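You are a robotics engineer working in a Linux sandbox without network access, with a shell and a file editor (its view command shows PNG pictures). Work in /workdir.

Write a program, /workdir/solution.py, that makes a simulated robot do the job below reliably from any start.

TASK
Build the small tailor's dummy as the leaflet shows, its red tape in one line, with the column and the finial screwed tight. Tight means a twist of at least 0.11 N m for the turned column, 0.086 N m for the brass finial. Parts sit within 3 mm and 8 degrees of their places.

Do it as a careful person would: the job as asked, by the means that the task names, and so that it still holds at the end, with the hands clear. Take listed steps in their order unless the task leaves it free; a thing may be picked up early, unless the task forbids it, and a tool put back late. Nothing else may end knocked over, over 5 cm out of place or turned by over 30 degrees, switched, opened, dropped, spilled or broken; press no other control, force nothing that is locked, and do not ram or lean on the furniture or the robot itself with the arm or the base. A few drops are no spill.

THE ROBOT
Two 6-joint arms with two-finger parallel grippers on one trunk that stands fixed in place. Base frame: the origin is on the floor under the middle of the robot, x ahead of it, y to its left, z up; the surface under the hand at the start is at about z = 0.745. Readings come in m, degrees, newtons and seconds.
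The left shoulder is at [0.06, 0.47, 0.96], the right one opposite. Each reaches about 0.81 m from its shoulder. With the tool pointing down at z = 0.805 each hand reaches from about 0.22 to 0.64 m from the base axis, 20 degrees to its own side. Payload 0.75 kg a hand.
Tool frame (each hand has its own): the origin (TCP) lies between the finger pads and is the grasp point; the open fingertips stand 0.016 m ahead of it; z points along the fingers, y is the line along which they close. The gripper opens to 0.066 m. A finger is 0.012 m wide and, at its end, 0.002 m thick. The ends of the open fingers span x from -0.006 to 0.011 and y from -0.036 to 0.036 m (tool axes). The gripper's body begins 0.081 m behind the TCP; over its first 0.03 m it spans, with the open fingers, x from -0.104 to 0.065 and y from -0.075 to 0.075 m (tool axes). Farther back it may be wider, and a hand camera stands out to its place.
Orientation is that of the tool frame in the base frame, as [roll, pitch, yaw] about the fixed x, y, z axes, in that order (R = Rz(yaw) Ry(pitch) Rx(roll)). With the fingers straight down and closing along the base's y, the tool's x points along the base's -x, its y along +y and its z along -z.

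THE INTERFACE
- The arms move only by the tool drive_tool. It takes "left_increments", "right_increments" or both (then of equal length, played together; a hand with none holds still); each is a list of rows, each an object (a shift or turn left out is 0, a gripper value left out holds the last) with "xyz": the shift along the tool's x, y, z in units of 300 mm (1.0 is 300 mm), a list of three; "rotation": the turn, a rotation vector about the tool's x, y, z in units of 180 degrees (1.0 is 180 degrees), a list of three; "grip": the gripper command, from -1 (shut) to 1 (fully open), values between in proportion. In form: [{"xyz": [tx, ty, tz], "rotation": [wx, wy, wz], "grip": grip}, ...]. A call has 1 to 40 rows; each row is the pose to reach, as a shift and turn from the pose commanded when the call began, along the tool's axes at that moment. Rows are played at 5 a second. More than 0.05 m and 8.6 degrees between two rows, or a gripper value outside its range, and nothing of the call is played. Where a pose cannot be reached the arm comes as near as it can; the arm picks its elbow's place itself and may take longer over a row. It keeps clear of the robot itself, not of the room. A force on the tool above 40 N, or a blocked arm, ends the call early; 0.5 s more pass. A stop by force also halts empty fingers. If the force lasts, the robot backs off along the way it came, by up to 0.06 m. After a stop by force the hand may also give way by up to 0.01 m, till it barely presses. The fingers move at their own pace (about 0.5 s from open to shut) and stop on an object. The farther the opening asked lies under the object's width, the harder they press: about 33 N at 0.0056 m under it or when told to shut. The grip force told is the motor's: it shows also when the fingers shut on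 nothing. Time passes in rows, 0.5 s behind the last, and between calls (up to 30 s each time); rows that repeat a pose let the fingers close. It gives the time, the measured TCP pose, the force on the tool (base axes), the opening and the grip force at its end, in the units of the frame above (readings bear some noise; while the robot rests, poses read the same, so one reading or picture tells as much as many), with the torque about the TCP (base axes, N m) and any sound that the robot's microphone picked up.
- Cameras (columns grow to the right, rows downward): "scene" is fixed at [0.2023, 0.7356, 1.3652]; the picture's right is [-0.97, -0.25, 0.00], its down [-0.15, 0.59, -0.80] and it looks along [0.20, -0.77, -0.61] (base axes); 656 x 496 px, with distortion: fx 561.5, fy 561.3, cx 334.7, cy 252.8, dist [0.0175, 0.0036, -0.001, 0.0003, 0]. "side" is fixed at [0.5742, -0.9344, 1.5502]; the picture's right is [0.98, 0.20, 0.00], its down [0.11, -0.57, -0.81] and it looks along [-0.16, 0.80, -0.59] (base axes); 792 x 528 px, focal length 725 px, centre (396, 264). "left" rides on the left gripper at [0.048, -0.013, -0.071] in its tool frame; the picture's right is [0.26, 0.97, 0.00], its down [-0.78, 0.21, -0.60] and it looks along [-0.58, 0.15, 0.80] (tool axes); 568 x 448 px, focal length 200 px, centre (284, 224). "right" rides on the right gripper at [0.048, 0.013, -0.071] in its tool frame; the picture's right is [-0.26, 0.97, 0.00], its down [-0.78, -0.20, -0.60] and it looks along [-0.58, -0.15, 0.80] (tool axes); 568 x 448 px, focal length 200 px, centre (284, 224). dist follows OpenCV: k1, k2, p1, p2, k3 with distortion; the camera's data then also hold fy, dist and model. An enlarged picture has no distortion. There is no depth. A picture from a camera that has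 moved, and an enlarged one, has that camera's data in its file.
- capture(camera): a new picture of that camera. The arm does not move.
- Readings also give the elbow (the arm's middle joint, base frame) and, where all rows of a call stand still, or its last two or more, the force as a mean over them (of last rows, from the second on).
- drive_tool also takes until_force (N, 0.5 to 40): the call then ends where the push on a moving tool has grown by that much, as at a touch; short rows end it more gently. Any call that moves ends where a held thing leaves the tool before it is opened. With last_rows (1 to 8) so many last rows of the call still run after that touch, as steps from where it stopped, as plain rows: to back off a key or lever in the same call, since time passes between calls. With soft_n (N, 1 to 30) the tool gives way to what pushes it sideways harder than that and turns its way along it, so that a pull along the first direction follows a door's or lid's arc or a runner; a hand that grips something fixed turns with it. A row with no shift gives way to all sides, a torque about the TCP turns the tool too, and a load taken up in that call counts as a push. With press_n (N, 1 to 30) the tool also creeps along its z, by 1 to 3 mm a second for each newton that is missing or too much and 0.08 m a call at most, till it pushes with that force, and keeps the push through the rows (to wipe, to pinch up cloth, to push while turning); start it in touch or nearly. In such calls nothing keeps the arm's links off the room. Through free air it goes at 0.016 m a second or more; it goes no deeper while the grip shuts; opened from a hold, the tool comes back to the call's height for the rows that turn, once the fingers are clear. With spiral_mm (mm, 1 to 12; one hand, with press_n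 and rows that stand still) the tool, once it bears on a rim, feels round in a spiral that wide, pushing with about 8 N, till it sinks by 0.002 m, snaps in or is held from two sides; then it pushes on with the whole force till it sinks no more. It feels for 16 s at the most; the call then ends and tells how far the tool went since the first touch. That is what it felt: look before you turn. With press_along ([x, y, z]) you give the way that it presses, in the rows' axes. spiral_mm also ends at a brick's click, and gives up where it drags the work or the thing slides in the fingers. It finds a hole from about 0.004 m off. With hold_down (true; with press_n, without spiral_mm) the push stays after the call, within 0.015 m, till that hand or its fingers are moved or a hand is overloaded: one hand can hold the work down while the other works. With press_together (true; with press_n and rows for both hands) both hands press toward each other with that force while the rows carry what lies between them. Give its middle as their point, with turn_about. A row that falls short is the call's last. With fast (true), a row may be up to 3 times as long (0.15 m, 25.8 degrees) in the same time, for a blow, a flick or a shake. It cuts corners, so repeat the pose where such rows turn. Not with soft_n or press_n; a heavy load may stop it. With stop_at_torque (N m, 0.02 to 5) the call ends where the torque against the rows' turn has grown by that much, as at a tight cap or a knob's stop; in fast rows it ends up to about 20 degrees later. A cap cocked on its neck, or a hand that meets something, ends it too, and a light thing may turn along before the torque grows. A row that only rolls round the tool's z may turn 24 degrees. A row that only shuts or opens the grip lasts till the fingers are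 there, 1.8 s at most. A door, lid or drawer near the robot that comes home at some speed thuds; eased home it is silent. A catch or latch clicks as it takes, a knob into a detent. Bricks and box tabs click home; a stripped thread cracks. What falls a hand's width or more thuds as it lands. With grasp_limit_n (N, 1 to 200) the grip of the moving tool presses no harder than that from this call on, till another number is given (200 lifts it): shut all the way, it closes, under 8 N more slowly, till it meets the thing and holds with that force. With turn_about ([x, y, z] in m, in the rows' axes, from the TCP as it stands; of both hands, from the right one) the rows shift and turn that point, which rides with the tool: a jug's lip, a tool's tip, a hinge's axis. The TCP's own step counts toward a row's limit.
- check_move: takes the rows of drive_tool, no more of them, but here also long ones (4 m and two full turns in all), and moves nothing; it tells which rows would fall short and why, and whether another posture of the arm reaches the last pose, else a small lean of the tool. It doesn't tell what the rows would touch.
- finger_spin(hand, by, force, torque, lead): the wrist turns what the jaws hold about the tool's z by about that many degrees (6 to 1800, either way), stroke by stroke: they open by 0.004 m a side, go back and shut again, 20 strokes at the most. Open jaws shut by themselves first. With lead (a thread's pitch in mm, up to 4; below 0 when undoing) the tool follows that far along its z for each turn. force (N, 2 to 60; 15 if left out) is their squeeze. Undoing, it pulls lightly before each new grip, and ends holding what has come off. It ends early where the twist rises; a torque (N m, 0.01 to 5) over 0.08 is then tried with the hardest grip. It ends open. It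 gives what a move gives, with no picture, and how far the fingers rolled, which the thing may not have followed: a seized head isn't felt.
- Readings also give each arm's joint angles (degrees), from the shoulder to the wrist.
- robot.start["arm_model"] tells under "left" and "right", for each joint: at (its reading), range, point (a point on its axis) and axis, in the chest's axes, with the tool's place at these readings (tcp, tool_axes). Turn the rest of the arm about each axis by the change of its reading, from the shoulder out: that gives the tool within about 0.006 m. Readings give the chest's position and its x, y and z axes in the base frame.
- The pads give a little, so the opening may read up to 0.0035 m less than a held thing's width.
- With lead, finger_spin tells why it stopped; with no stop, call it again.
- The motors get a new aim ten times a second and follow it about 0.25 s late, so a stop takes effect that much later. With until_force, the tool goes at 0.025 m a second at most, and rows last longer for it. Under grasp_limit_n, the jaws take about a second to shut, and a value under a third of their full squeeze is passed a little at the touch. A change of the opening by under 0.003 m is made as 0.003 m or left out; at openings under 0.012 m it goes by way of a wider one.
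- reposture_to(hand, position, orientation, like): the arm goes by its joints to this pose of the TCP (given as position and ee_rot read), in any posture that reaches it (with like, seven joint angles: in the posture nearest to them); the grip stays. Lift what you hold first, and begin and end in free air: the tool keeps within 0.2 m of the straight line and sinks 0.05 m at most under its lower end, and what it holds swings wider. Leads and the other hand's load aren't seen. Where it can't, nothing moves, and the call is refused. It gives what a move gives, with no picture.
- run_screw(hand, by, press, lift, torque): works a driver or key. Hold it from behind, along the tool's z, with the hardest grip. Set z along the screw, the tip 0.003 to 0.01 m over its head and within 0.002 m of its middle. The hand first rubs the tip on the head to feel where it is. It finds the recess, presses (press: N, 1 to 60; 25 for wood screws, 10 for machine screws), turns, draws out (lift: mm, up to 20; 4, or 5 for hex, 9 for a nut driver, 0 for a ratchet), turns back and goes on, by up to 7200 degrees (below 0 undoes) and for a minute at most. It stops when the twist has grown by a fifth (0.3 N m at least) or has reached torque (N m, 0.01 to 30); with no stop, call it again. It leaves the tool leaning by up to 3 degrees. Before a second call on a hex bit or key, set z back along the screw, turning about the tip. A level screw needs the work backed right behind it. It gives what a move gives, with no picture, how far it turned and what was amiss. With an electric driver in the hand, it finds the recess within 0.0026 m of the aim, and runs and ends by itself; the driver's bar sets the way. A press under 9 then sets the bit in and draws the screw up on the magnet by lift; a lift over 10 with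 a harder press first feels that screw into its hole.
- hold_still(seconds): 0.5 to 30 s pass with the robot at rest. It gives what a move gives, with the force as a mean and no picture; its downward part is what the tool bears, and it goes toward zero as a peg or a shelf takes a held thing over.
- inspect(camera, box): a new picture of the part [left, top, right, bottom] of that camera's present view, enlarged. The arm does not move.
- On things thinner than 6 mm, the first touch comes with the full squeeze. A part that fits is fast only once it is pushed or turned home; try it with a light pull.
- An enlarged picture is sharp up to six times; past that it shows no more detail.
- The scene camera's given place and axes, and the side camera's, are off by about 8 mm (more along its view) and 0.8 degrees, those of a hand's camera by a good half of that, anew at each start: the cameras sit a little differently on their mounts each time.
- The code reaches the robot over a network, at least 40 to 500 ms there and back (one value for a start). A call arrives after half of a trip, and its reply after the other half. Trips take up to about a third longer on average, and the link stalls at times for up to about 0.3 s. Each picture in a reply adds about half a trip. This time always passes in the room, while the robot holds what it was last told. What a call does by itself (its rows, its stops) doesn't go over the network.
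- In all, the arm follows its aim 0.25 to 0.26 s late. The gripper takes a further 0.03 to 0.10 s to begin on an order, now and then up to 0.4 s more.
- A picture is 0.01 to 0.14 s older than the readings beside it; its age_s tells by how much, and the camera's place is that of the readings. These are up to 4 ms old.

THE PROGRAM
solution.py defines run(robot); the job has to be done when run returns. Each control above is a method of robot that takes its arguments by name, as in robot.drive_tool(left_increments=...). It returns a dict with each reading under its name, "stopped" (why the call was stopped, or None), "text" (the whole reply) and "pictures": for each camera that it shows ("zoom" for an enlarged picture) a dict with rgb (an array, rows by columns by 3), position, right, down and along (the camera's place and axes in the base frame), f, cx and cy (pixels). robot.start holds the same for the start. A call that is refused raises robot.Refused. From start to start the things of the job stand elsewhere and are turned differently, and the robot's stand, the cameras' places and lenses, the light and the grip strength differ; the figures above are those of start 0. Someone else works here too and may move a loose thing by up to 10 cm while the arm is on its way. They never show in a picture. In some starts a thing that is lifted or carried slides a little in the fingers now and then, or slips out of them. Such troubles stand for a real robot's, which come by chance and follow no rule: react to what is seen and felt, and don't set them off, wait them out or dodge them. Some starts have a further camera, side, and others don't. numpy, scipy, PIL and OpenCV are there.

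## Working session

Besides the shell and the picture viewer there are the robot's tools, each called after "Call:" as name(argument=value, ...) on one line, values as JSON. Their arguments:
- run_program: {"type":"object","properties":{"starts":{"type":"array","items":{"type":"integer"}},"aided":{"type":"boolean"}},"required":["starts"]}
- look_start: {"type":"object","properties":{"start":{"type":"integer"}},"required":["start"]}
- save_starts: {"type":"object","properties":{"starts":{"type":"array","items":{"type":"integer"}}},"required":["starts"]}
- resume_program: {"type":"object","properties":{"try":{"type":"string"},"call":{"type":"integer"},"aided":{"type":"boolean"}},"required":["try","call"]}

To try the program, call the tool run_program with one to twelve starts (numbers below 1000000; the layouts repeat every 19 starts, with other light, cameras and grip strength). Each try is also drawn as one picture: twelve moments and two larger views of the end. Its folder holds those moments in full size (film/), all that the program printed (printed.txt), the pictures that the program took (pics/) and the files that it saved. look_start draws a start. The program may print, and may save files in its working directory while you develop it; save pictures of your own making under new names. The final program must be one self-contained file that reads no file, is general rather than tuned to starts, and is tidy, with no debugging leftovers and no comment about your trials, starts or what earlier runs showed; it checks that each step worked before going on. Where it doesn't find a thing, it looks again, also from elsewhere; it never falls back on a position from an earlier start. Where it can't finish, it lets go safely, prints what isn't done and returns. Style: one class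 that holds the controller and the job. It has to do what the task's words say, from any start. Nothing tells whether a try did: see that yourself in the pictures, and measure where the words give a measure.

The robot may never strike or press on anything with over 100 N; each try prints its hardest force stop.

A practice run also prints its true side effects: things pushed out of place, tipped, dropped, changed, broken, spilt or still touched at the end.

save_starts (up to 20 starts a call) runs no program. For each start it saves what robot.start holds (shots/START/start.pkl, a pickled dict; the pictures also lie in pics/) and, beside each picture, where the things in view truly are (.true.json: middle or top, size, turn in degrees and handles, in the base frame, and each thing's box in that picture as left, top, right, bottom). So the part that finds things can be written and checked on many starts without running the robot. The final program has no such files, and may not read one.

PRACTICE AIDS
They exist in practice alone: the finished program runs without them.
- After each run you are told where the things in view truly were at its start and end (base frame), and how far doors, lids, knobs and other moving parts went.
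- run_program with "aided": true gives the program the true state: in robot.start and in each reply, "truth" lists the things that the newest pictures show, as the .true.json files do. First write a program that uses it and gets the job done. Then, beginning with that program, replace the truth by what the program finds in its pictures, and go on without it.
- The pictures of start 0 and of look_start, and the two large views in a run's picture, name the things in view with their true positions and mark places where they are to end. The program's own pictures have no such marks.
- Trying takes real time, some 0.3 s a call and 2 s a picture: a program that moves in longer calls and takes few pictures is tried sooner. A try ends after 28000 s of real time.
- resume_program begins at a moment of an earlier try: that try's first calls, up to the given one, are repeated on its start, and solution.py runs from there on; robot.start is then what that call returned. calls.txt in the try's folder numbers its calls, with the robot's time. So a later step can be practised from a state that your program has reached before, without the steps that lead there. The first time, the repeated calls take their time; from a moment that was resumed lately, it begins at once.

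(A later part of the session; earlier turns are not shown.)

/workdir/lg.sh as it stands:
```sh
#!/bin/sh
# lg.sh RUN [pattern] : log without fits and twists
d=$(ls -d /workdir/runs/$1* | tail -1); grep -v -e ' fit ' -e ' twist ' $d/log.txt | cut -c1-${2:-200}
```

```bash
cd /workdir/runs; grep -h -B1 -A12 "out of reach" 035_start14/texts.txt | cut -c1-420 | head -34; grep -h -B1 -A12 "out of reach" 035_start23/texts.txt | cut -c1-420 | head -18; cd ..; ./lg.sh 035_start23 200 | awk '{n=substr($1,2)+0} n>255 && n<345'
```

```text
right_elbow: [0.1949, -0.279, 1.1569]
right hand out of reach, approached as far as the arm can: row 2 (row 2: the arm would meet the robot's body; short by 0.005 m and 0.0 degrees)
right joints allow a turn about the tool's z of: [140.0, 0.0]
chest position: [0.0, -0.0002, 0.96]
chest axes: [[1.0, 0.0, 0.0], [0.0, 1.0, 0.0], [0.0, 0.0, 1.0]]
108 drive_tool {'right_increments': 7}
t: 104.2
left_position: [0.3319, 0.4896, 0.9817]
left_ee_rot: [180.0, -0.1, 180.0]
left_ft_force: [-1.4, 1.3, 0.0]
left_ft_torque: [-0.01, 0.02, -0.01]
left_finger_gap: 0.0659
left_grip_force: 0.0
left_joint angles: [-4.1, -14.0, 0.0, 120.3, 0.0, 73.9, -4.2]
--
right_elbow: [0.1959, -0.2799, 1.1572]
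right hand out of reach, approached as far as the arm can: row 3 (row 3: the arm would meet the robot's body; short by 0.008 m and 0.0 degrees)
right joints allow a turn about the tool's z of: [150.0, -20.0]
chest position: [0.0, -0.0002, 0.96]
chest axes: [[1.0, 0.0, 0.0], [0.0, 1.0, 0.0], [0.0, 0.0, 1.0]]
145 drive_tool {'right_increments': 7}
t: 157.2
left_position: [0.3319, 0.4896, 0.9815]
left_ee_rot: [180.0, -0.2, 180.0]
left_ft_force: [-0.2, -1.3, 0.0]
left_ft_torque: [0.01, 0.0, 0.01]
left_finger_gap: 0.0659
left_grip_force: 0.1
left_joint angles: [-4.1, -14.0, 0.0, 120.3, -0.1, 73.9, -4.1]
right_elbow: [0.225, -0.4079, 1.2101]
right hand out of reach, approached as far as the arm can: row 17 (row 17: joint 6 at its end (1 is at the shoulder); short by 0.007 m and 2.0 degrees)
right joints allow a turn about the tool's z of: [350.0, 0.0]
chest position: [-0.0001, -0.0002, 0.96]
chest axes: [[1.0, 0.0, 0.0001], [0.0, 1.0, -0.0001], [-0.0001, 0.0001, 1.0]]
282 drive_tool {'right_increments': 3, 'grasp_limit_n': 200}
t: 253.5
left_position: [0.3319, 0.4902, 0.9852]
left_ee_rot: [-179.6, 0.9, 179.6]
left_ft_force: [-0.5, -0.5, 0.3]
left_mean force: [-0.14, -0.15, -0.29]
left_ft_torque: [-0.03, 0.0, 0.0]
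left_finger_gap: 0.0251
left_grip_force: 0.1
[259 t226] check_hold hip(-2,3.8,4.4,0.1,0.2) -> hip(-1.1,3.7,-0,0.1,0.3) moved (-0.6,0.3,-3.4,0.3,0.3,0.1) gap 12.2
[261 t230] creep right 1 (-0.3,0.1,5.8) -> (0.7,-0.2,1.6) [-1.2, -0.4, 4.1]
[266 t234] put done hip(-0.7,4.8,0.5,0.4,0) hip [0.442, 0.034, 0.772] yaw -127.0 tilt 0
[267 t234] take right -42 chest(0.7,3.9,0.5,-0.1,0) chest [0.411, -0.221, 0.768] yaw -109.0 tilt 0
[281 t252] recover Trouble('the right arm was stopped: out of reach') move_joints:1151 < move:1163 < settle:1177 < take_hold:1669
[288 t264] forget chest(-64.3,48,0.5,11.9,0.1) keep_track
[291 t264] found scene chest(0.2,4.5,0.5,0.4,0) 
[291 t264] misfit column aside 199.4 above -22.2 lean 0.0 turn 0.0 column(-0.5,3.2,-0,0,0) column [0.26, 0.037, 0.785] yaw -98.0 tilt 0 []
[291 t264] take right -42 chest(0.2,4.5,0.5,0.4,0) chest [0.476, -0.265, 0.768] yaw -121.0 tilt 0
[303 t286] held gap 11.9 chest(0.2,4.6,-0.5,0.4,-0.9) chest [0.476, -0.265, 0.769] yaw -121.0 tilt 1
[307 t287] check_hold chest(-0.2,3.7,-0.3,0.2,-0.6) -> chest(0.6,4.1,-0.2,0.5,0) moved (-0.9,-0.3,0.3,-0.8,0.1,0.3) gap 11.9
[307 t287] put chest [0.26 0.22 0.74]
[312 t296] check_hold chest(-2.4,3.8,1.8,0.2,-0.3) -> chest(-1.5,3.2,0.6,0.3,-0.3) moved (-0.2,0.1,-0.2,0.1,0.1,0.1) gap 11.9
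[314 t299] creep right 1 (-2.1,-2.2,2.1) -> (-0.6,1.5,1.6) [-2.0, -6.9, 3.5]
[318 t303] put done chest(-1.7,3.6,0.5,-0.1,0) chest [0.259, 0.219, 0.768] yaw -106.0 tilt 0
[327 t322] watch left True
[332 t322] forget finial(-1.4,3.1,0.5,0,0) keep_track
[342 t322] ADD column
[342 t322] misfit column aside 199.4 above -22.2 lean 0.0 turn 0.0 column(-0.4,2.8,-0,0,0) column [0.26, 0.037, 0.785] yaw -98.0 tilt 0 []
[342 t322] take left 0 column(-0.4,2.8,-0,0,0) column [0.26, 0.037, 0.785] yaw -98.0 tilt 0
```

```bash
cd /workdir; awk '{n=substr($1,2)+0} n>508 && n<660' runs/035_start8/log.txt | cut -c1-150 | head -70; ls runs/035_start8/o | wc -l
```

```text
[515 t736]      fit 234 left chest n 69 share 0.75 sur 0.6 chest(0.9,1.1,0.5,0.4,0)
[516 t736]      fit 235 scene chest n 110 share 0.55 sur 0.5 chest(1.1,0.7,0.5,0.3,0)
[517 t736]      fit 236 side chest n 88 share 0.54 sur 0.3 chest(0.9,0.9,0.5,0.4,0)
[519 t740]      fit 237 left chest n 44 share 0.49 sur 0.1 chest(0.9,0.9,0.5,0.4,0)
[520 t740]      fit 238 scene chest n 93 share 0.48 sur 0.1 chest(0.9,0.9,0.5,0.4,0)
[521 t740]      fit 239 side chest n 70 share 0.48 sur 0.1 chest(0.9,0.9,0.5,0.4,0)
[522 t740]      fit 240 left chest n 37 share 0.47 sur 0.1 chest(0.9,0.9,0.5,0.4,0)
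[523 t740]      fit 241 scene chest n 92 share 0.48 sur 0.1 chest(0.9,0.9,0.5,0.4,0)
[524 t740]      fit 242 side chest n 70 share 0.47 sur 0.0 chest(0.9,0.9,0.5,0.4,0)
[524 t740] forget chest(0.9,0.9,0.5,0.4,0) confirm
[524 t740] recover Trouble('the chest is not where it was') confirm:1647 < take_hold:1668 < pick:1677 < add:1980
[530 t751]      fit 243 scene chest n 107 share 0.60 sur 1.7 chest(1.3,-1.3,0.5,11,0)
[530 t751]      fit 244 scene chest n 8 share 0.04 sur 0.0 chest(4.8,20.3,4.8,-34,73)
[530 t751]      fit 245 scene chest None chest(20.1,26.2,4.5,131,84)
[530 t751]      fit 246 scene chest n 10 share 0.05 sur 0.1 chest(4.4,8.7,0.4,146,155)
[530 t751]      fit 247 scene chest n 16 share 0.08 sur 0.5 chest(2.3,-5.3,0.5,-139,180)
[530 t751]      fit 248 scene chest n 62 share 0.32 sur 0.8 chest(-1.3,3.3,0.5,-169,0)
[530 t751]      fit 249 scene chest n 9 share 0.04 sur 0.1 chest(5.2,21.7,9.8,146,73)
[530 t751]      fit 250 scene chest None chest(19.9,25.8,-0.7,-49,84)
[530 t751]      fit 251 scene chest n 18 share 0.10 sur 0.4 chest(5.6,13.3,2.6,-34,155)
[530 t751]      fit 252 scene chest n 16 share 0.08 sur 0.8 chest(-2.3,-2.7,0.5,41,180)
[530 t751]      fit 253 scene chest n 107 share 0.60 sur 1.7 chest(1.3,-1.3,0.5,11,0)
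[530 t751]      fit 254 scene chest n 107 share 0.60 sur 1.7 chest(1.3,-1.3,0.5,11,0)
[531 t751]      fit 255 scene chest None chest(150.7,376.2,4.8,86,73)
[531 t751]      fit 256 scene chest None chest(140.3,395.9,4.5,56,84)
[531 t751]      fit 257 scene chest n 14 share 0.09 sur 0.7 chest(170.6,368.3,0.4,-34,155)
[531 t751]      fit 258 scene chest None chest(152.3,377.3,0.5,-79,180)
[531 t751]      fit 259 scene chest None chest(149.3,375.8,9.8,-94,73)
[531 t751]      fit 260 scene chest None chest(139.7,396.1,-0.7,-124,84)
[531 t751]      fit 261 scene chest n 23 share 0.13 sur 1.4 chest(169.4,363.7,2.6,146,155)
[531 t751]      fit 262 scene chest None chest(147.7,374.7,0.5,101,180)
[531 t751]      fit 263 scene chest n 23 share 0.13 sur 1.4 chest(169.4,363.7,2.6,146,155)
[531 t751]      fit 264 scene chest n 23 share 0.13 sur 1.4 chest(169.4,363.7,2.6,146,155)
[532 t751]      fit 265 scene chest None chest(150.7,376.2,4.8,86,73)
[532 t751]      fit 266 scene chest None chest(140.3,390.9,4.5,56,84)
[532 t751]      fit 267 scene chest n 17 share 0.10 sur 0.6 chest(170.6,368.3,0.4,-34,155)
[532 t751]      fit 268 scene chest n 7 share 0.04 sur 0.3 chest(152.3,377.3,0.5,-79,180)
[532 t751]      fit 269 scene chest None chest(149.3,375.8,9.8,-94,73)
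[532 t751]      fit 270 scene chest None chest(139.7,391.1,-0.7,-124,84)
[532 t751]      fit 271 scene chest n 17 share 0.10 sur 0.8 chest(169.4,363.7,2.6,146,155)
[532 t751]      fit 272 scene chest None chest(147.7,374.7,0.5,101,180)
[532 t751]      fit 273 scene chest n 17 share 0.10 sur 0.6 chest(170.6,368.3,0.4,-34,155)
[532 t751]      fit 274 scene chest n 17 share 0.10 sur 0.6 chest(170.6,368.3,0.4,-34,155)
[533 t751]      fit 275 scene chest n 4 share 0.02 sur 0.0 chest(521.8,-102.2,0.5,116,0)
[533 t751]      fit 276 scene chest None chest(515,-118.2,4.8,161,73)
[533 t751]      fit 277 scene chest n 7 share 0.03 sur 0.1 chest(515,-119.3,4.5,-19,84)
[533 t751]      fit 278 scene chest None chest(516.7,-107.3,0.4,-64,155)
[533 t751]      fit 279 scene chest n 6 share 0.03 sur 0.1 chest(514.3,-111.5,0.5,146,180)
[533 t751]      fit 280 scene chest n 7 share 0.03 sur 0.1 chest(518.2,-105.8,0.5,-64,0)
[533 t751]      fit 281 scene chest None chest(515,-119.8,9.8,-19,73)
[533 t751]      fit 282 scene chest None chest(515,-118.7,-0.7,161,84)
[533 t751]      fit 283 scene chest None chest(513.3,-110.7,2.6,116,155)
[533 t751]      fit 284 scene chest n 6 share 0.03 sur 0.0 chest(515.7,-106.5,0.5,-34,180)
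[533 t751]      fit 285 scene chest n 7 share 0.03 sur 0.1 chest(518.2,-105.8,0.5,-64,0)
[533 t751]      fit 286 scene chest n 7 share 0.03 sur 0.1 chest(518.2,-105.8,0.5,-64,0)
[534 t751]      fit 287 scene chest n 18 share 0.08 sur 0.1 chest(417.3,-112.7,0.5,101,0)
[534 t751]      fit 288 scene chest n 10 share 0.05 sur 0.0 chest(415,-128.2,4.8,161,73)
[534 t751]      fit 289 scene chest n 19 share 0.08 sur 0.1 chest(420,-129.3,4.5,-19,84)
[534 t751]      fit 290 scene chest n 7 share 0.03 sur 0.1 chest(420.6,-126.7,0.4,-34,155)
[534 t751]      fit 291 scene chest n 12 share 0.05 sur 0.1 chest(419.3,-121.5,0.5,146,180)
[534 t751]      fit 292 scene chest n 16 share 0.07 sur 0.2 chest(412.7,-115.3,0.5,-79,0)
[534 t751]      fit 293 scene chest n 17 share 0.09 sur 0.5 chest(415,-129.8,9.8,-19,73)
[534 t751]      fit 294 scene chest n 9 share 0.04 sur 0.2 chest(420,-128.7,-0.7,161,84)
[534 t751]      fit 295 scene chest n 7 share 0.03 sur 0.1 chest(419.4,-131.3,2.6,146,155)
[534 t751]      fit 296 scene chest n 15 share 0.06 sur 0.1 chest(420.7,-116.5,0.5,-34,180)
[534 t751]      fit 297 scene chest n 19 share 0.08 sur 0.1 chest(420,-129.3,4.5,-19,84)
[534 t751]      fit 298 scene chest n 19 share 0.08 sur 0.1 chest(420,-129.3,4.5,-19,84)
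[535 t751]      fit 299 scene chest None chest(17.8,171.2,172.7,-124.5,0)
[535 t751]      fit 300 scene chest None chest(22.8,169.8,172.7,55.5,0)
[535 t751]      fit 301 scene chest None chest(17.8,171.2,172.7,-124.5,0)
1522
```

```bash
cd /workdir; ls; wc -l src/*.py; cat src/h_build.py
```

```text
build.sh
dev
last.sh
lg.sh
mont.py
pics
runs
shots
solution.py
src
start0
v
   228 src/a_geometry.py
   534 src/b_vision.py
   314 src/c_filter.py
   106 src/d_motion.py
   115 src/e_travel.py
   122 src/e_tsearch.py
   214 src/f_plan.py
   137 src/g_handle.py
   287 src/h_build.py
  2057 total
    # ---- building

    def headroom(self, name):
        """How far above its seat a part clears the dummy's top."""
        return max(self.pose(part)[2, 3] + SHAPES[part].height for part in self.built) - self.seat(name)[2, 3]

    def misfit(self, name):
        """How far a part is beside and above its seat, how it leans and how its tape is turned."""
        pose = inverse(self.seat(name)) @ self.pose(name)
        turn = abs(heading(pose[:, 0])) if SHAPES[name].taped and name != 'hip' else 0
        return SimpleNamespace(offset=pose[:2, 3], aside=math.hypot(*pose[:2, 3]),
                               above=pose[2, 3], lean=lean(pose), turn=turn)

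    def is_on_dummy(self, name):
        return name in self.parts() and self.misfit(name).aside < 4 * MM

    def is_seated(self, name):
        misfit = self.misfit(name)
        return max(misfit.aside, misfit.above) < 2.8 * MM and max(misfit.lean, misfit.turn) < 6 * DEG

    def mount(self, name, above, deviations):
        """Lets a part's frame ride on the dummy's axis, at a height above its seat."""
        base, height = SEATS[name]
        yaw = heading((inverse(self.pose(base)) @ self.pose(name))[:, 0])
        self.attach(name, base, frame(rot_z(yaw), (0, 0, height * MM + above)), deviations)

    def look_at_top(self, name, cameras):
        """Measures what a part is to sit on, which may have been moved; tells if it was seen."""
        def top_is_seen():
            return any([self.look(part, cameras) for part in sorted({SEATS[name][0], self.built[-1]})])

        self.loosen('foot', on_table(self.pose('foot'), 0.7, 0))
        if 'hip' in self.built:
            self.loosen('hip', spread(0.1, (0.3, 0.3, 2)))
        if top_is_seen():
            return True
        for slack in (4, 30):
            self.loosen('foot', on_table(self.pose('foot'), slack, 0))
            if self.look('foot', cameras):
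                break
        return top_is_seen()

    def insert(self, hand, name, turn):
        """Lowers a held part onto its seat, or starts it on its thread."""
        cameras = [hand, OTHER[hand], *self.fixed_cameras]
        top, place, clear = self.built[-1], self.seat(name)[:3, 3], self.headroom(name)

        def over_seat(height, offset=(0, 0), yaw=0):
            return self.tool_for(name, self.seat(name) @ frame(rot_z(yaw), (*offset, height)) @ turn)

        def press(height, enough):
            """Heads for a height; a part that catches above another is centred and stirred."""
            self.creep(hand, over_seat(height))
            aim, angles = np.zeros(2), np.linspace(0, 4 * math.pi, 17)
            spiral = np.column_stack([np.cos(angles), np.sin(angles)]) * np.sin(angles / 4)[:, None] ** 0.5
            for radius in (0.8 * MM, 1.2 * MM, 1.8 * MM):
                misfit = self.misfit(name)
                if misfit.above < enough:
                    return True
                aim = np.clip(aim - 0.8 * misfit.offset, -3 * MM, 3 * MM)
                self.creep(hand, *[over_seat(height, aim + radius * step, 1.5 * DEG * math.sin(angle / 2))
                                   for step, angle in zip(spiral, angles)], speed=0.005)
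            return self.misfit(name).above < enough

        self.go(hand, over_seat(clear + 0.02))
        self.watch(OTHER[hand], [place, apply(self.pose(name), middle(name))])
        for _ in range(4):
            if not self.look_at_top(name, cameras):
                self.forget(top)
            if top in self.missing() or math.dist(place, self.seat(name)[:3, 3]) > 0.015:
                raise Trouble(f'the {top} is not where it was')
            seen = self.check_hold(hand, name, cameras)
            self.move(hand, over_seat(clear + 0.008), 0.03)
            if not (self.check_hold(hand, name, cameras) or seen):
                raise Trouble(f'the {name} cannot be made out in the fingers')
            self.move(hand, over_seat(clear + 0.005), 0.03)
            self.settle(hand, over_seat(clear + 0.002), 0.6 * MM)
            if name in THREADS:
                press(THREADS[name].lead_in - 0.003, THREADS[name].lead_in + 0.0012)
                if self.start_thread(name, cameras):
                    return
            elif press(clear - 0.005, clear - 0.0025) and press(-0.003, 0.002):
                return
            rise = clear + 0.008 - self.misfit(name).above
            self.creep(hand, shift(z=rise) @ self.pose(hand), speed=0.03)
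        raise Trouble(f'the {name} does not go on')

    def roll(self, hand, angle, sink):
        """Turns the tool clockwise about its own axis and lets it sink meanwhile."""
        count = math.ceil(abs(angle) / (8 * DEG))
        stopped = self.play(hand, [self.command[hand] @ frame(rot_z(angle * part), (0, 0, sink * part))
                                   for part in np.linspace(0, 1, count + 1)[1:]])
        if stopped:
            raise Trouble(f'the {hand} wrist was stopped: {stopped}')

    def start_thread(self, name, cameras):
        """Turns a held part as far as the wrist goes; tells if that drew it on, else turns it back."""
        thread, angle = THREADS[name], self.joints[BUILDER][5] + STROKE
        sink = thread.pitch * angle / (2 * math.pi)
        self.roll(BUILDER, angle, sink)
        self.loosen(name, spread(0.7, 1.5))
        self.look(name, cameras)
        misfit = self.misfit(name)
        if abs(misfit.above + sink - thread.lead_in) < 1.6 * MM and misfit.aside < 2.8 * MM:
            self.taken_from = None
            return True
        self.roll(BUILDER, -angle, -sink)
        return False

    def twist(self, hand, readings):
        """The torque against a clockwise turn of the tool, as a mean of fresh readings."""
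        torques = [self.reply[hand + '_ft_torque']]
        torques += [self.call('hold_still', seconds=0.5)[hand + '_ft_torque'] for _ in range(readings - 1)]
        return -np.mean(torques, 0) @ self.offset[hand][:3, 2]

    def regrip(self, name):
        """Winds the open hand back and takes the screwed part again."""
        for _ in range(2):
            tools = [self.pose(name) @ grasp.tool for grasp in grasps(name, self.pose(name), [0])]
            tool = min(tools, key=lambda tool: abs(self.joints_for(BUILDER, tool)[5] - STROKE))
            if abs(self.joints_for(BUILDER, tool)[5] - self.joints[BUILDER][5]) > 1:
                self.move_joints(BUILDER, [self.joints_for(BUILDER, tool)], 0.11)
                self.loosen(name, spread(0.7, 0.2))
                self.look(name, [BUILDER, *self.fixed_cameras])
        self.settle(BUILDER, tool, 0.6 * MM)
        self.grip(BUILDER, 0)
        if abs(self.gap(BUILDER) - HOLDS[name][2] * MM) > 3 * MM:
            self.forget(name)
            raise Trouble(f'the {name} has come off its thread')

    def steady(self):
        """Takes hold of the shoulder block, as the body would else turn with the finial."""
        def tool(short):
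            pose = self.pose('shoulder')
            way = pose[:3, 0] * np.sign(pose[:3, 0] @ (pose[:3, 3] - SHOULDER[HELPER]))
            axes = rot_z(heading(way)) @ rot_y(-math.pi / 2) @ DOWN
            return frame(axes, apply(pose, [0, 0, 0.018])) @ shift(z=-0.005 - short)

        self.grip(HELPER, FULL_GAP)
        self.go(HELPER, tool(0.1))
        self.loosen('hip', spread(0.1, (0.3, 0.3, 3)))
        for short in (0.06, 0):
            for name in ('shoulder', 'chest'):
                self.look(name, [HELPER, *self.fixed_cameras])
            self.move(HELPER, tool(short), 0.04)
        self.settle(HELPER, tool(0))
        self.grip(HELPER, 0, force=15)
        if not 0.034 < self.gap(HELPER) < 0.056:
            raise Trouble('the helping hand has no hold of the body')
        self.creep(HELPER, shift(z=-0.002) @ self.pose(HELPER))
        self.loosen('hip', spread(0.2, (0.7, 0.7, 2)))

    def stroke(self, name, idle):
        """Turns a part as far as the wrist goes; tells if the twist got well over tight."""
        thread, start, step = THREADS[name], self.joints[BUILDER][5], 16 * DEG
        height, rises = np.clip(self.misfit(name).above, 0, thread.lead_in), [0] * 3
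        while self.joints[BUILDER][5] > -STROKE:
            self.roll(BUILDER, step, thread.pitch * step / (2 * math.pi))
            idle.append(self.twist(BUILDER, 1))
            rise = idle[-1] - np.median(idle)
            if rise > 0.04:
                rise = self.twist(BUILDER, 4) - np.median(idle)
            rises.append(rise)
            if rise > 1.5 * thread.tight + 0.015 or np.mean(rises[-4:]) > 1.3 * thread.tight:
                return True
            step = (4 if rise > 0.04 else 16) * DEG
        sunk = thread.pitch * (start - self.joints[BUILDER][5]) / (2 * math.pi)
        self.mount(name, max(height - sunk, 0), spread((0.2, 0.2, 0.5), 0.3))
        return False

    def screw(self, name):
        """Screws a part tight that has been started on its thread."""
        idle = [0.05, 0.05]
        self.mount(name, np.clip(self.misfit(name).above, 0, THREADS[name].lead_in), spread(0.5, 0.5))
        for count in range(14):
            self.grip(BUILDER, HOLDS[name][2] * MM + 0.016)
            if name == 'finial' and count == 0:
                self.steady()
            self.regrip(name)
            if self.stroke(name, idle):
                break
        else:
            raise Trouble(f'the {name} does not get tight')
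        if name == 'finial':
            self.roll(BUILDER, -NECK_PLAY, 0)

    def verify(self, name):
        """Measures a part that was fitted; tells if it sits right."""
        cameras = [*SIDE, *self.fixed_cameras]
        self.look_at_top(name, cameras)
        for slack in (1, 4, 8):
            self.loosen(name, spread(slack, 1.5 * slack))
            if self.look(name, cameras):
                return self.is_seated(name)
        self.forget(name)
        raise Trouble(f'the {name} did not stay on')

    def add(self, name):
        """Fits the next part, or goes on from where an earlier attempt has left it."""
        self.hunt(name)
        begun = self.is_on_dummy(name)
        if name in THREADS or not begun or not self.verify(name):
            plan = self.plan_fit(name) if begun else self.prepare(name)
            if plan is None:
                raise Trouble(f'no hand can fit the {name} from where it is')
            grasp, turn = plan
            if name in THREADS and begun:
                self.take_hold(name, grasp)
            else:
                self.pick(name, grasp)
                self.insert(grasp.hand, name, turn)
            if name in THREADS:
                self.screw(name)
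            self.mount(name, 0, spread(1, 1))
            self.let_go(grasp.hand)
            if name == 'finial':
                self.grip(HELPER, FULL_GAP)
                self.move(HELPER, self.pose(HELPER) @ shift(z=-0.1))
            if not self.verify(name):
                raise Trouble(f'the {name} does not sit right')
        self.mount(name, 0, spread((0.35, 0.35, 0.2), (0.2, 0.2, 1)))
        self.built.append(name)

    def build(self):
        if not self.surveyed:
            self.survey()
        self.keep_track()
        if not self.built or len(self.built) == 1 and not self.is_on_dummy('column'):
            self.place_foot()
            for name in ORDER[1:]:
                self.prepare(name)
        for name in ORDER[len(self.built):]:
            self.keep_track()
            self.add(name)

    def put_back(self, hand):
        """Returns a part that a hand still carries to where it came from."""
        for name in [name for name in self.parts() if self.parent[name] == hand]:
            if self.gap(hand) < 2 * MM:
                self.forget(name)
            elif self.taken_from is None:
                self.hand_over(name, None, spread(2, 2))
            else:
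                self.creep(hand, shift(z=LIFT) @ self.pose(hand), speed=0.03)
                self.put(hand, name, self.taken_from)

    def withdraw(self, hand):
        """Opens a hand that is near something and draws it back."""
        for name in [name for name in self.parts() if self.parent[name] == hand]:
            self.forget(name)
        for _ in range(2):
            room = self.clearance(hand, self.joints[hand], self.gap(hand), self.surroundings(hand), False)
            if room < 0.012 or self.pose(hand)[2, 3] < TABLE_Z + 0.07:
                self.let_go(hand)

    def clear_hands(self):
        """Empties both hands and takes them out of the way, as far as that can be done."""
        steps = (self.put_back, self.put_back, self.withdraw, self.park, self.park)
        for step, hand in itertools.product(steps, SIDE):
            with contextlib.suppress(Trouble):
                step(hand)

    def look_over(self):
        """Measures the finished body once more; gives the parts that are seen to sit wrong."""
        wrong = []
        for name in ORDER[ORDER.index('hip'):]:
            self.loosen(name, spread(0.5, 1))
            if self.look(name, self.fixed_cameras) and not self.is_seated(name):
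                wrong.append(name)
        return wrong

    def run(self):
        record = 0
        while len(self.built) < len(ORDER) and self.setbacks < 12:
            try:
                self.build()
            except Trouble as trouble:
                print(f'Trouble with {len(self.built)} parts fitted: {trouble}.')
                self.setbacks = 1 if len(self.built) > record else self.setbacks + 1
                record = max(record, len(self.built))
            self.clear_hands()
        left = ORDER[len(self.built):] or self.look_over()
        print('Not fitted right: ' + ', '.join(left) + '.' if left else 'The dummy is built.')


def run(robot):
    DummyBuilder(robot).run()
```

```bash
cd /workdir; cat src/g_handle.py
```

```text
    # ---- handling parts

    def tool_for(self, name, pose):
        """The tool pose that gives a held part this pose."""
        return pose @ inverse(self.pose(name)) @ self.pose(self.parent[name])

    def confirm(self, name, cameras):
        """Measures a resting part; one that is no longer there has to be found anew."""
        for slack in (1, 5):
            self.loosen(name, on_table(self.pose(name), slack, slack))
            if self.look(name, cameras):
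                return
        self.forget(name)
        raise Trouble(f'the {name} is not where it was')

    def check_hold(self, hand, name, cameras):
        """Measures a held part, which may have slid in the fingers; tells if it was seen."""
        if self.gap(hand) < 2 * MM:
            raise Trouble(f'the {name} has slipped out of the fingers')
        witnesses = []
        for slack, enough in ((1, 2), (3, 1), (6, 1)):
            self.loosen(name, spread(slack, 2 * slack))
            witnesses += self.look(name, cameras)
            if len(witnesses) >= enough:
                return True
        return False

    def take_hold(self, name, grasp):
        hand = grasp.hand
        self.park(OTHER[hand])
        self.grip(hand, grasp.opening)
        self.go(hand, self.pose(name) @ grasp.tool @ shift(z=-BACK_OFF))
        self.confirm(name, [hand, *self.fixed_cameras])
        self.move(hand, self.pose(name) @ grasp.tool @ shift(z=-0.02))
        self.confirm(name, [hand, *self.fixed_cameras])
        self.settle(hand, self.pose(name) @ grasp.tool, MM)
        self.grip(hand, 0)
        if not -5 * MM < self.gap(hand) - grasp.width < 3 * MM:
            raise Trouble(f'the fingers did not close on the {name} as they should')
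        self.hand_over(name, hand, spread(0.7, 1.5))
        self.taken_from = None

    def pick(self, name, grasp):
        self.take_hold(name, grasp)
        self.taken_from = self.pose(name)
        self.move(grasp.hand, shift(z=LIFT) @ self.pose(grasp.hand), 0.04)
        self.check_hold(grasp.hand, name, [grasp.hand, *self.fixed_cameras])

    def let_go(self, hand):
        """Opens the fingers and draws them back."""
        self.grip(hand, self.gap(hand) + 0.018)
        self.move(hand, self.pose(hand) @ shift(z=-BACK_OFF))

    def put(self, hand, name, place):
        self.go(hand, self.tool_for(name, shift(z=LIFT) @ place))
        self.check_hold(hand, name, [hand, *self.fixed_cameras])
        self.move(hand, self.tool_for(name, shift(z=0.006) @ place))
        self.creep(hand, self.tool_for(name, shift(z=-0.001) @ place))
        slack = 1.5 if lean(place) < 3 * DEG else 5
        if lean(place) < 45 * DEG:
            place = frame(rot_z(heading(place[:, 0])), [*place[:2, 3], TABLE_Z])
        self.attach(name, None, place, on_table(place, slack, slack))
        self.let_go(hand)
        self.confirm(name, [hand, *self.fixed_cameras])

    def relay(self, name):
        """Moves a part to a better place on the table; tells if there was a way."""
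        plan = self.plan_relay(name)
        if plan is not None:
            grasp, place = plan
            self.pick(name, grasp)
            self.put(grasp.hand, name, place)
        return plan is not None

    def nudge(self, name):
        """Pushes a part that cannot be grasped toward open ground; tells if there was a way."""
        plan = self.plan_nudge(name)
        if plan is not None:
            hand, tool, way = plan
            self.park(OTHER[hand])
            self.grip(hand, NUDGE_GAP)
            self.go(hand, tool @ shift(z=-BACK_OFF))
            self.confirm(name, [hand, *self.fixed_cameras])
            self.move(hand, tool)
            self.settle(hand, tool, 1.5 * MM)
            self.attach(name, None, shift(*NUDGE * unit(way)) @ self.pose(name), spread(0, 0))
            self.forget(name)
            self.creep(hand, shift(*way) @ tool, speed=0.025)
            self.move(hand, self.pose(hand) @ shift(z=-BACK_OFF))
            self.park(hand)
        return plan is not None

    def prepare(self, name):
        """Gets a part to where it can be fitted from; gives the plan for that, or None."""
        for _ in range(8):
            self.hunt(name)
            self.look_for_tape(name)
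            plan = self.plan_fit(name)
            if plan is not None or not (self.relay(name) or self.nudge(name)):
                return plan
            self.keep_track()
        return None

    def place_foot(self):
        """Slides the foot, which is too heavy to lift, to where both arms can work on the dummy."""
        self.built = []
        self.hunt('foot')
        self.site = self.choose_site()
        for _ in range(12):
            if self.suits(self.pose('foot')[:2, 3], 0):
                self.built = ['foot']
                return
            obstacles = self.in_the_lane(self.site)
            if obstacles:
                if not any(map(self.relay, obstacles)) and not any(map(self.nudge, obstacles)):
                    break
            else:
                plan = self.plan_slide()
                if plan is None:
                    break
                self.slide_foot(*plan)
            self.keep_track()
            self.hunt('foot')
        raise Trouble('the foot cannot be brought within reach of both arms')

    def slide_foot(self, grasp, way):
        """Drags the foot by its stud, as far as the arm manages, and sees where it has got to."""
        hand = grasp.hand
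        self.take_hold('foot', grasp)
        with contextlib.suppress(Trouble):
            self.creep(hand, shift(*way + 0.008 * unit(way) + [0, 0, MM]) @ self.pose(hand), speed=0.025)
        self.creep(hand, self.pose(hand))
        pose = frame(position=[*self.pose('foot')[:2, 3], TABLE_Z])
        self.attach('foot', None, pose, on_table(pose, 6, 1))
        self.let_go(hand)
        self.confirm('foot', [hand, *self.fixed_cameras])
```

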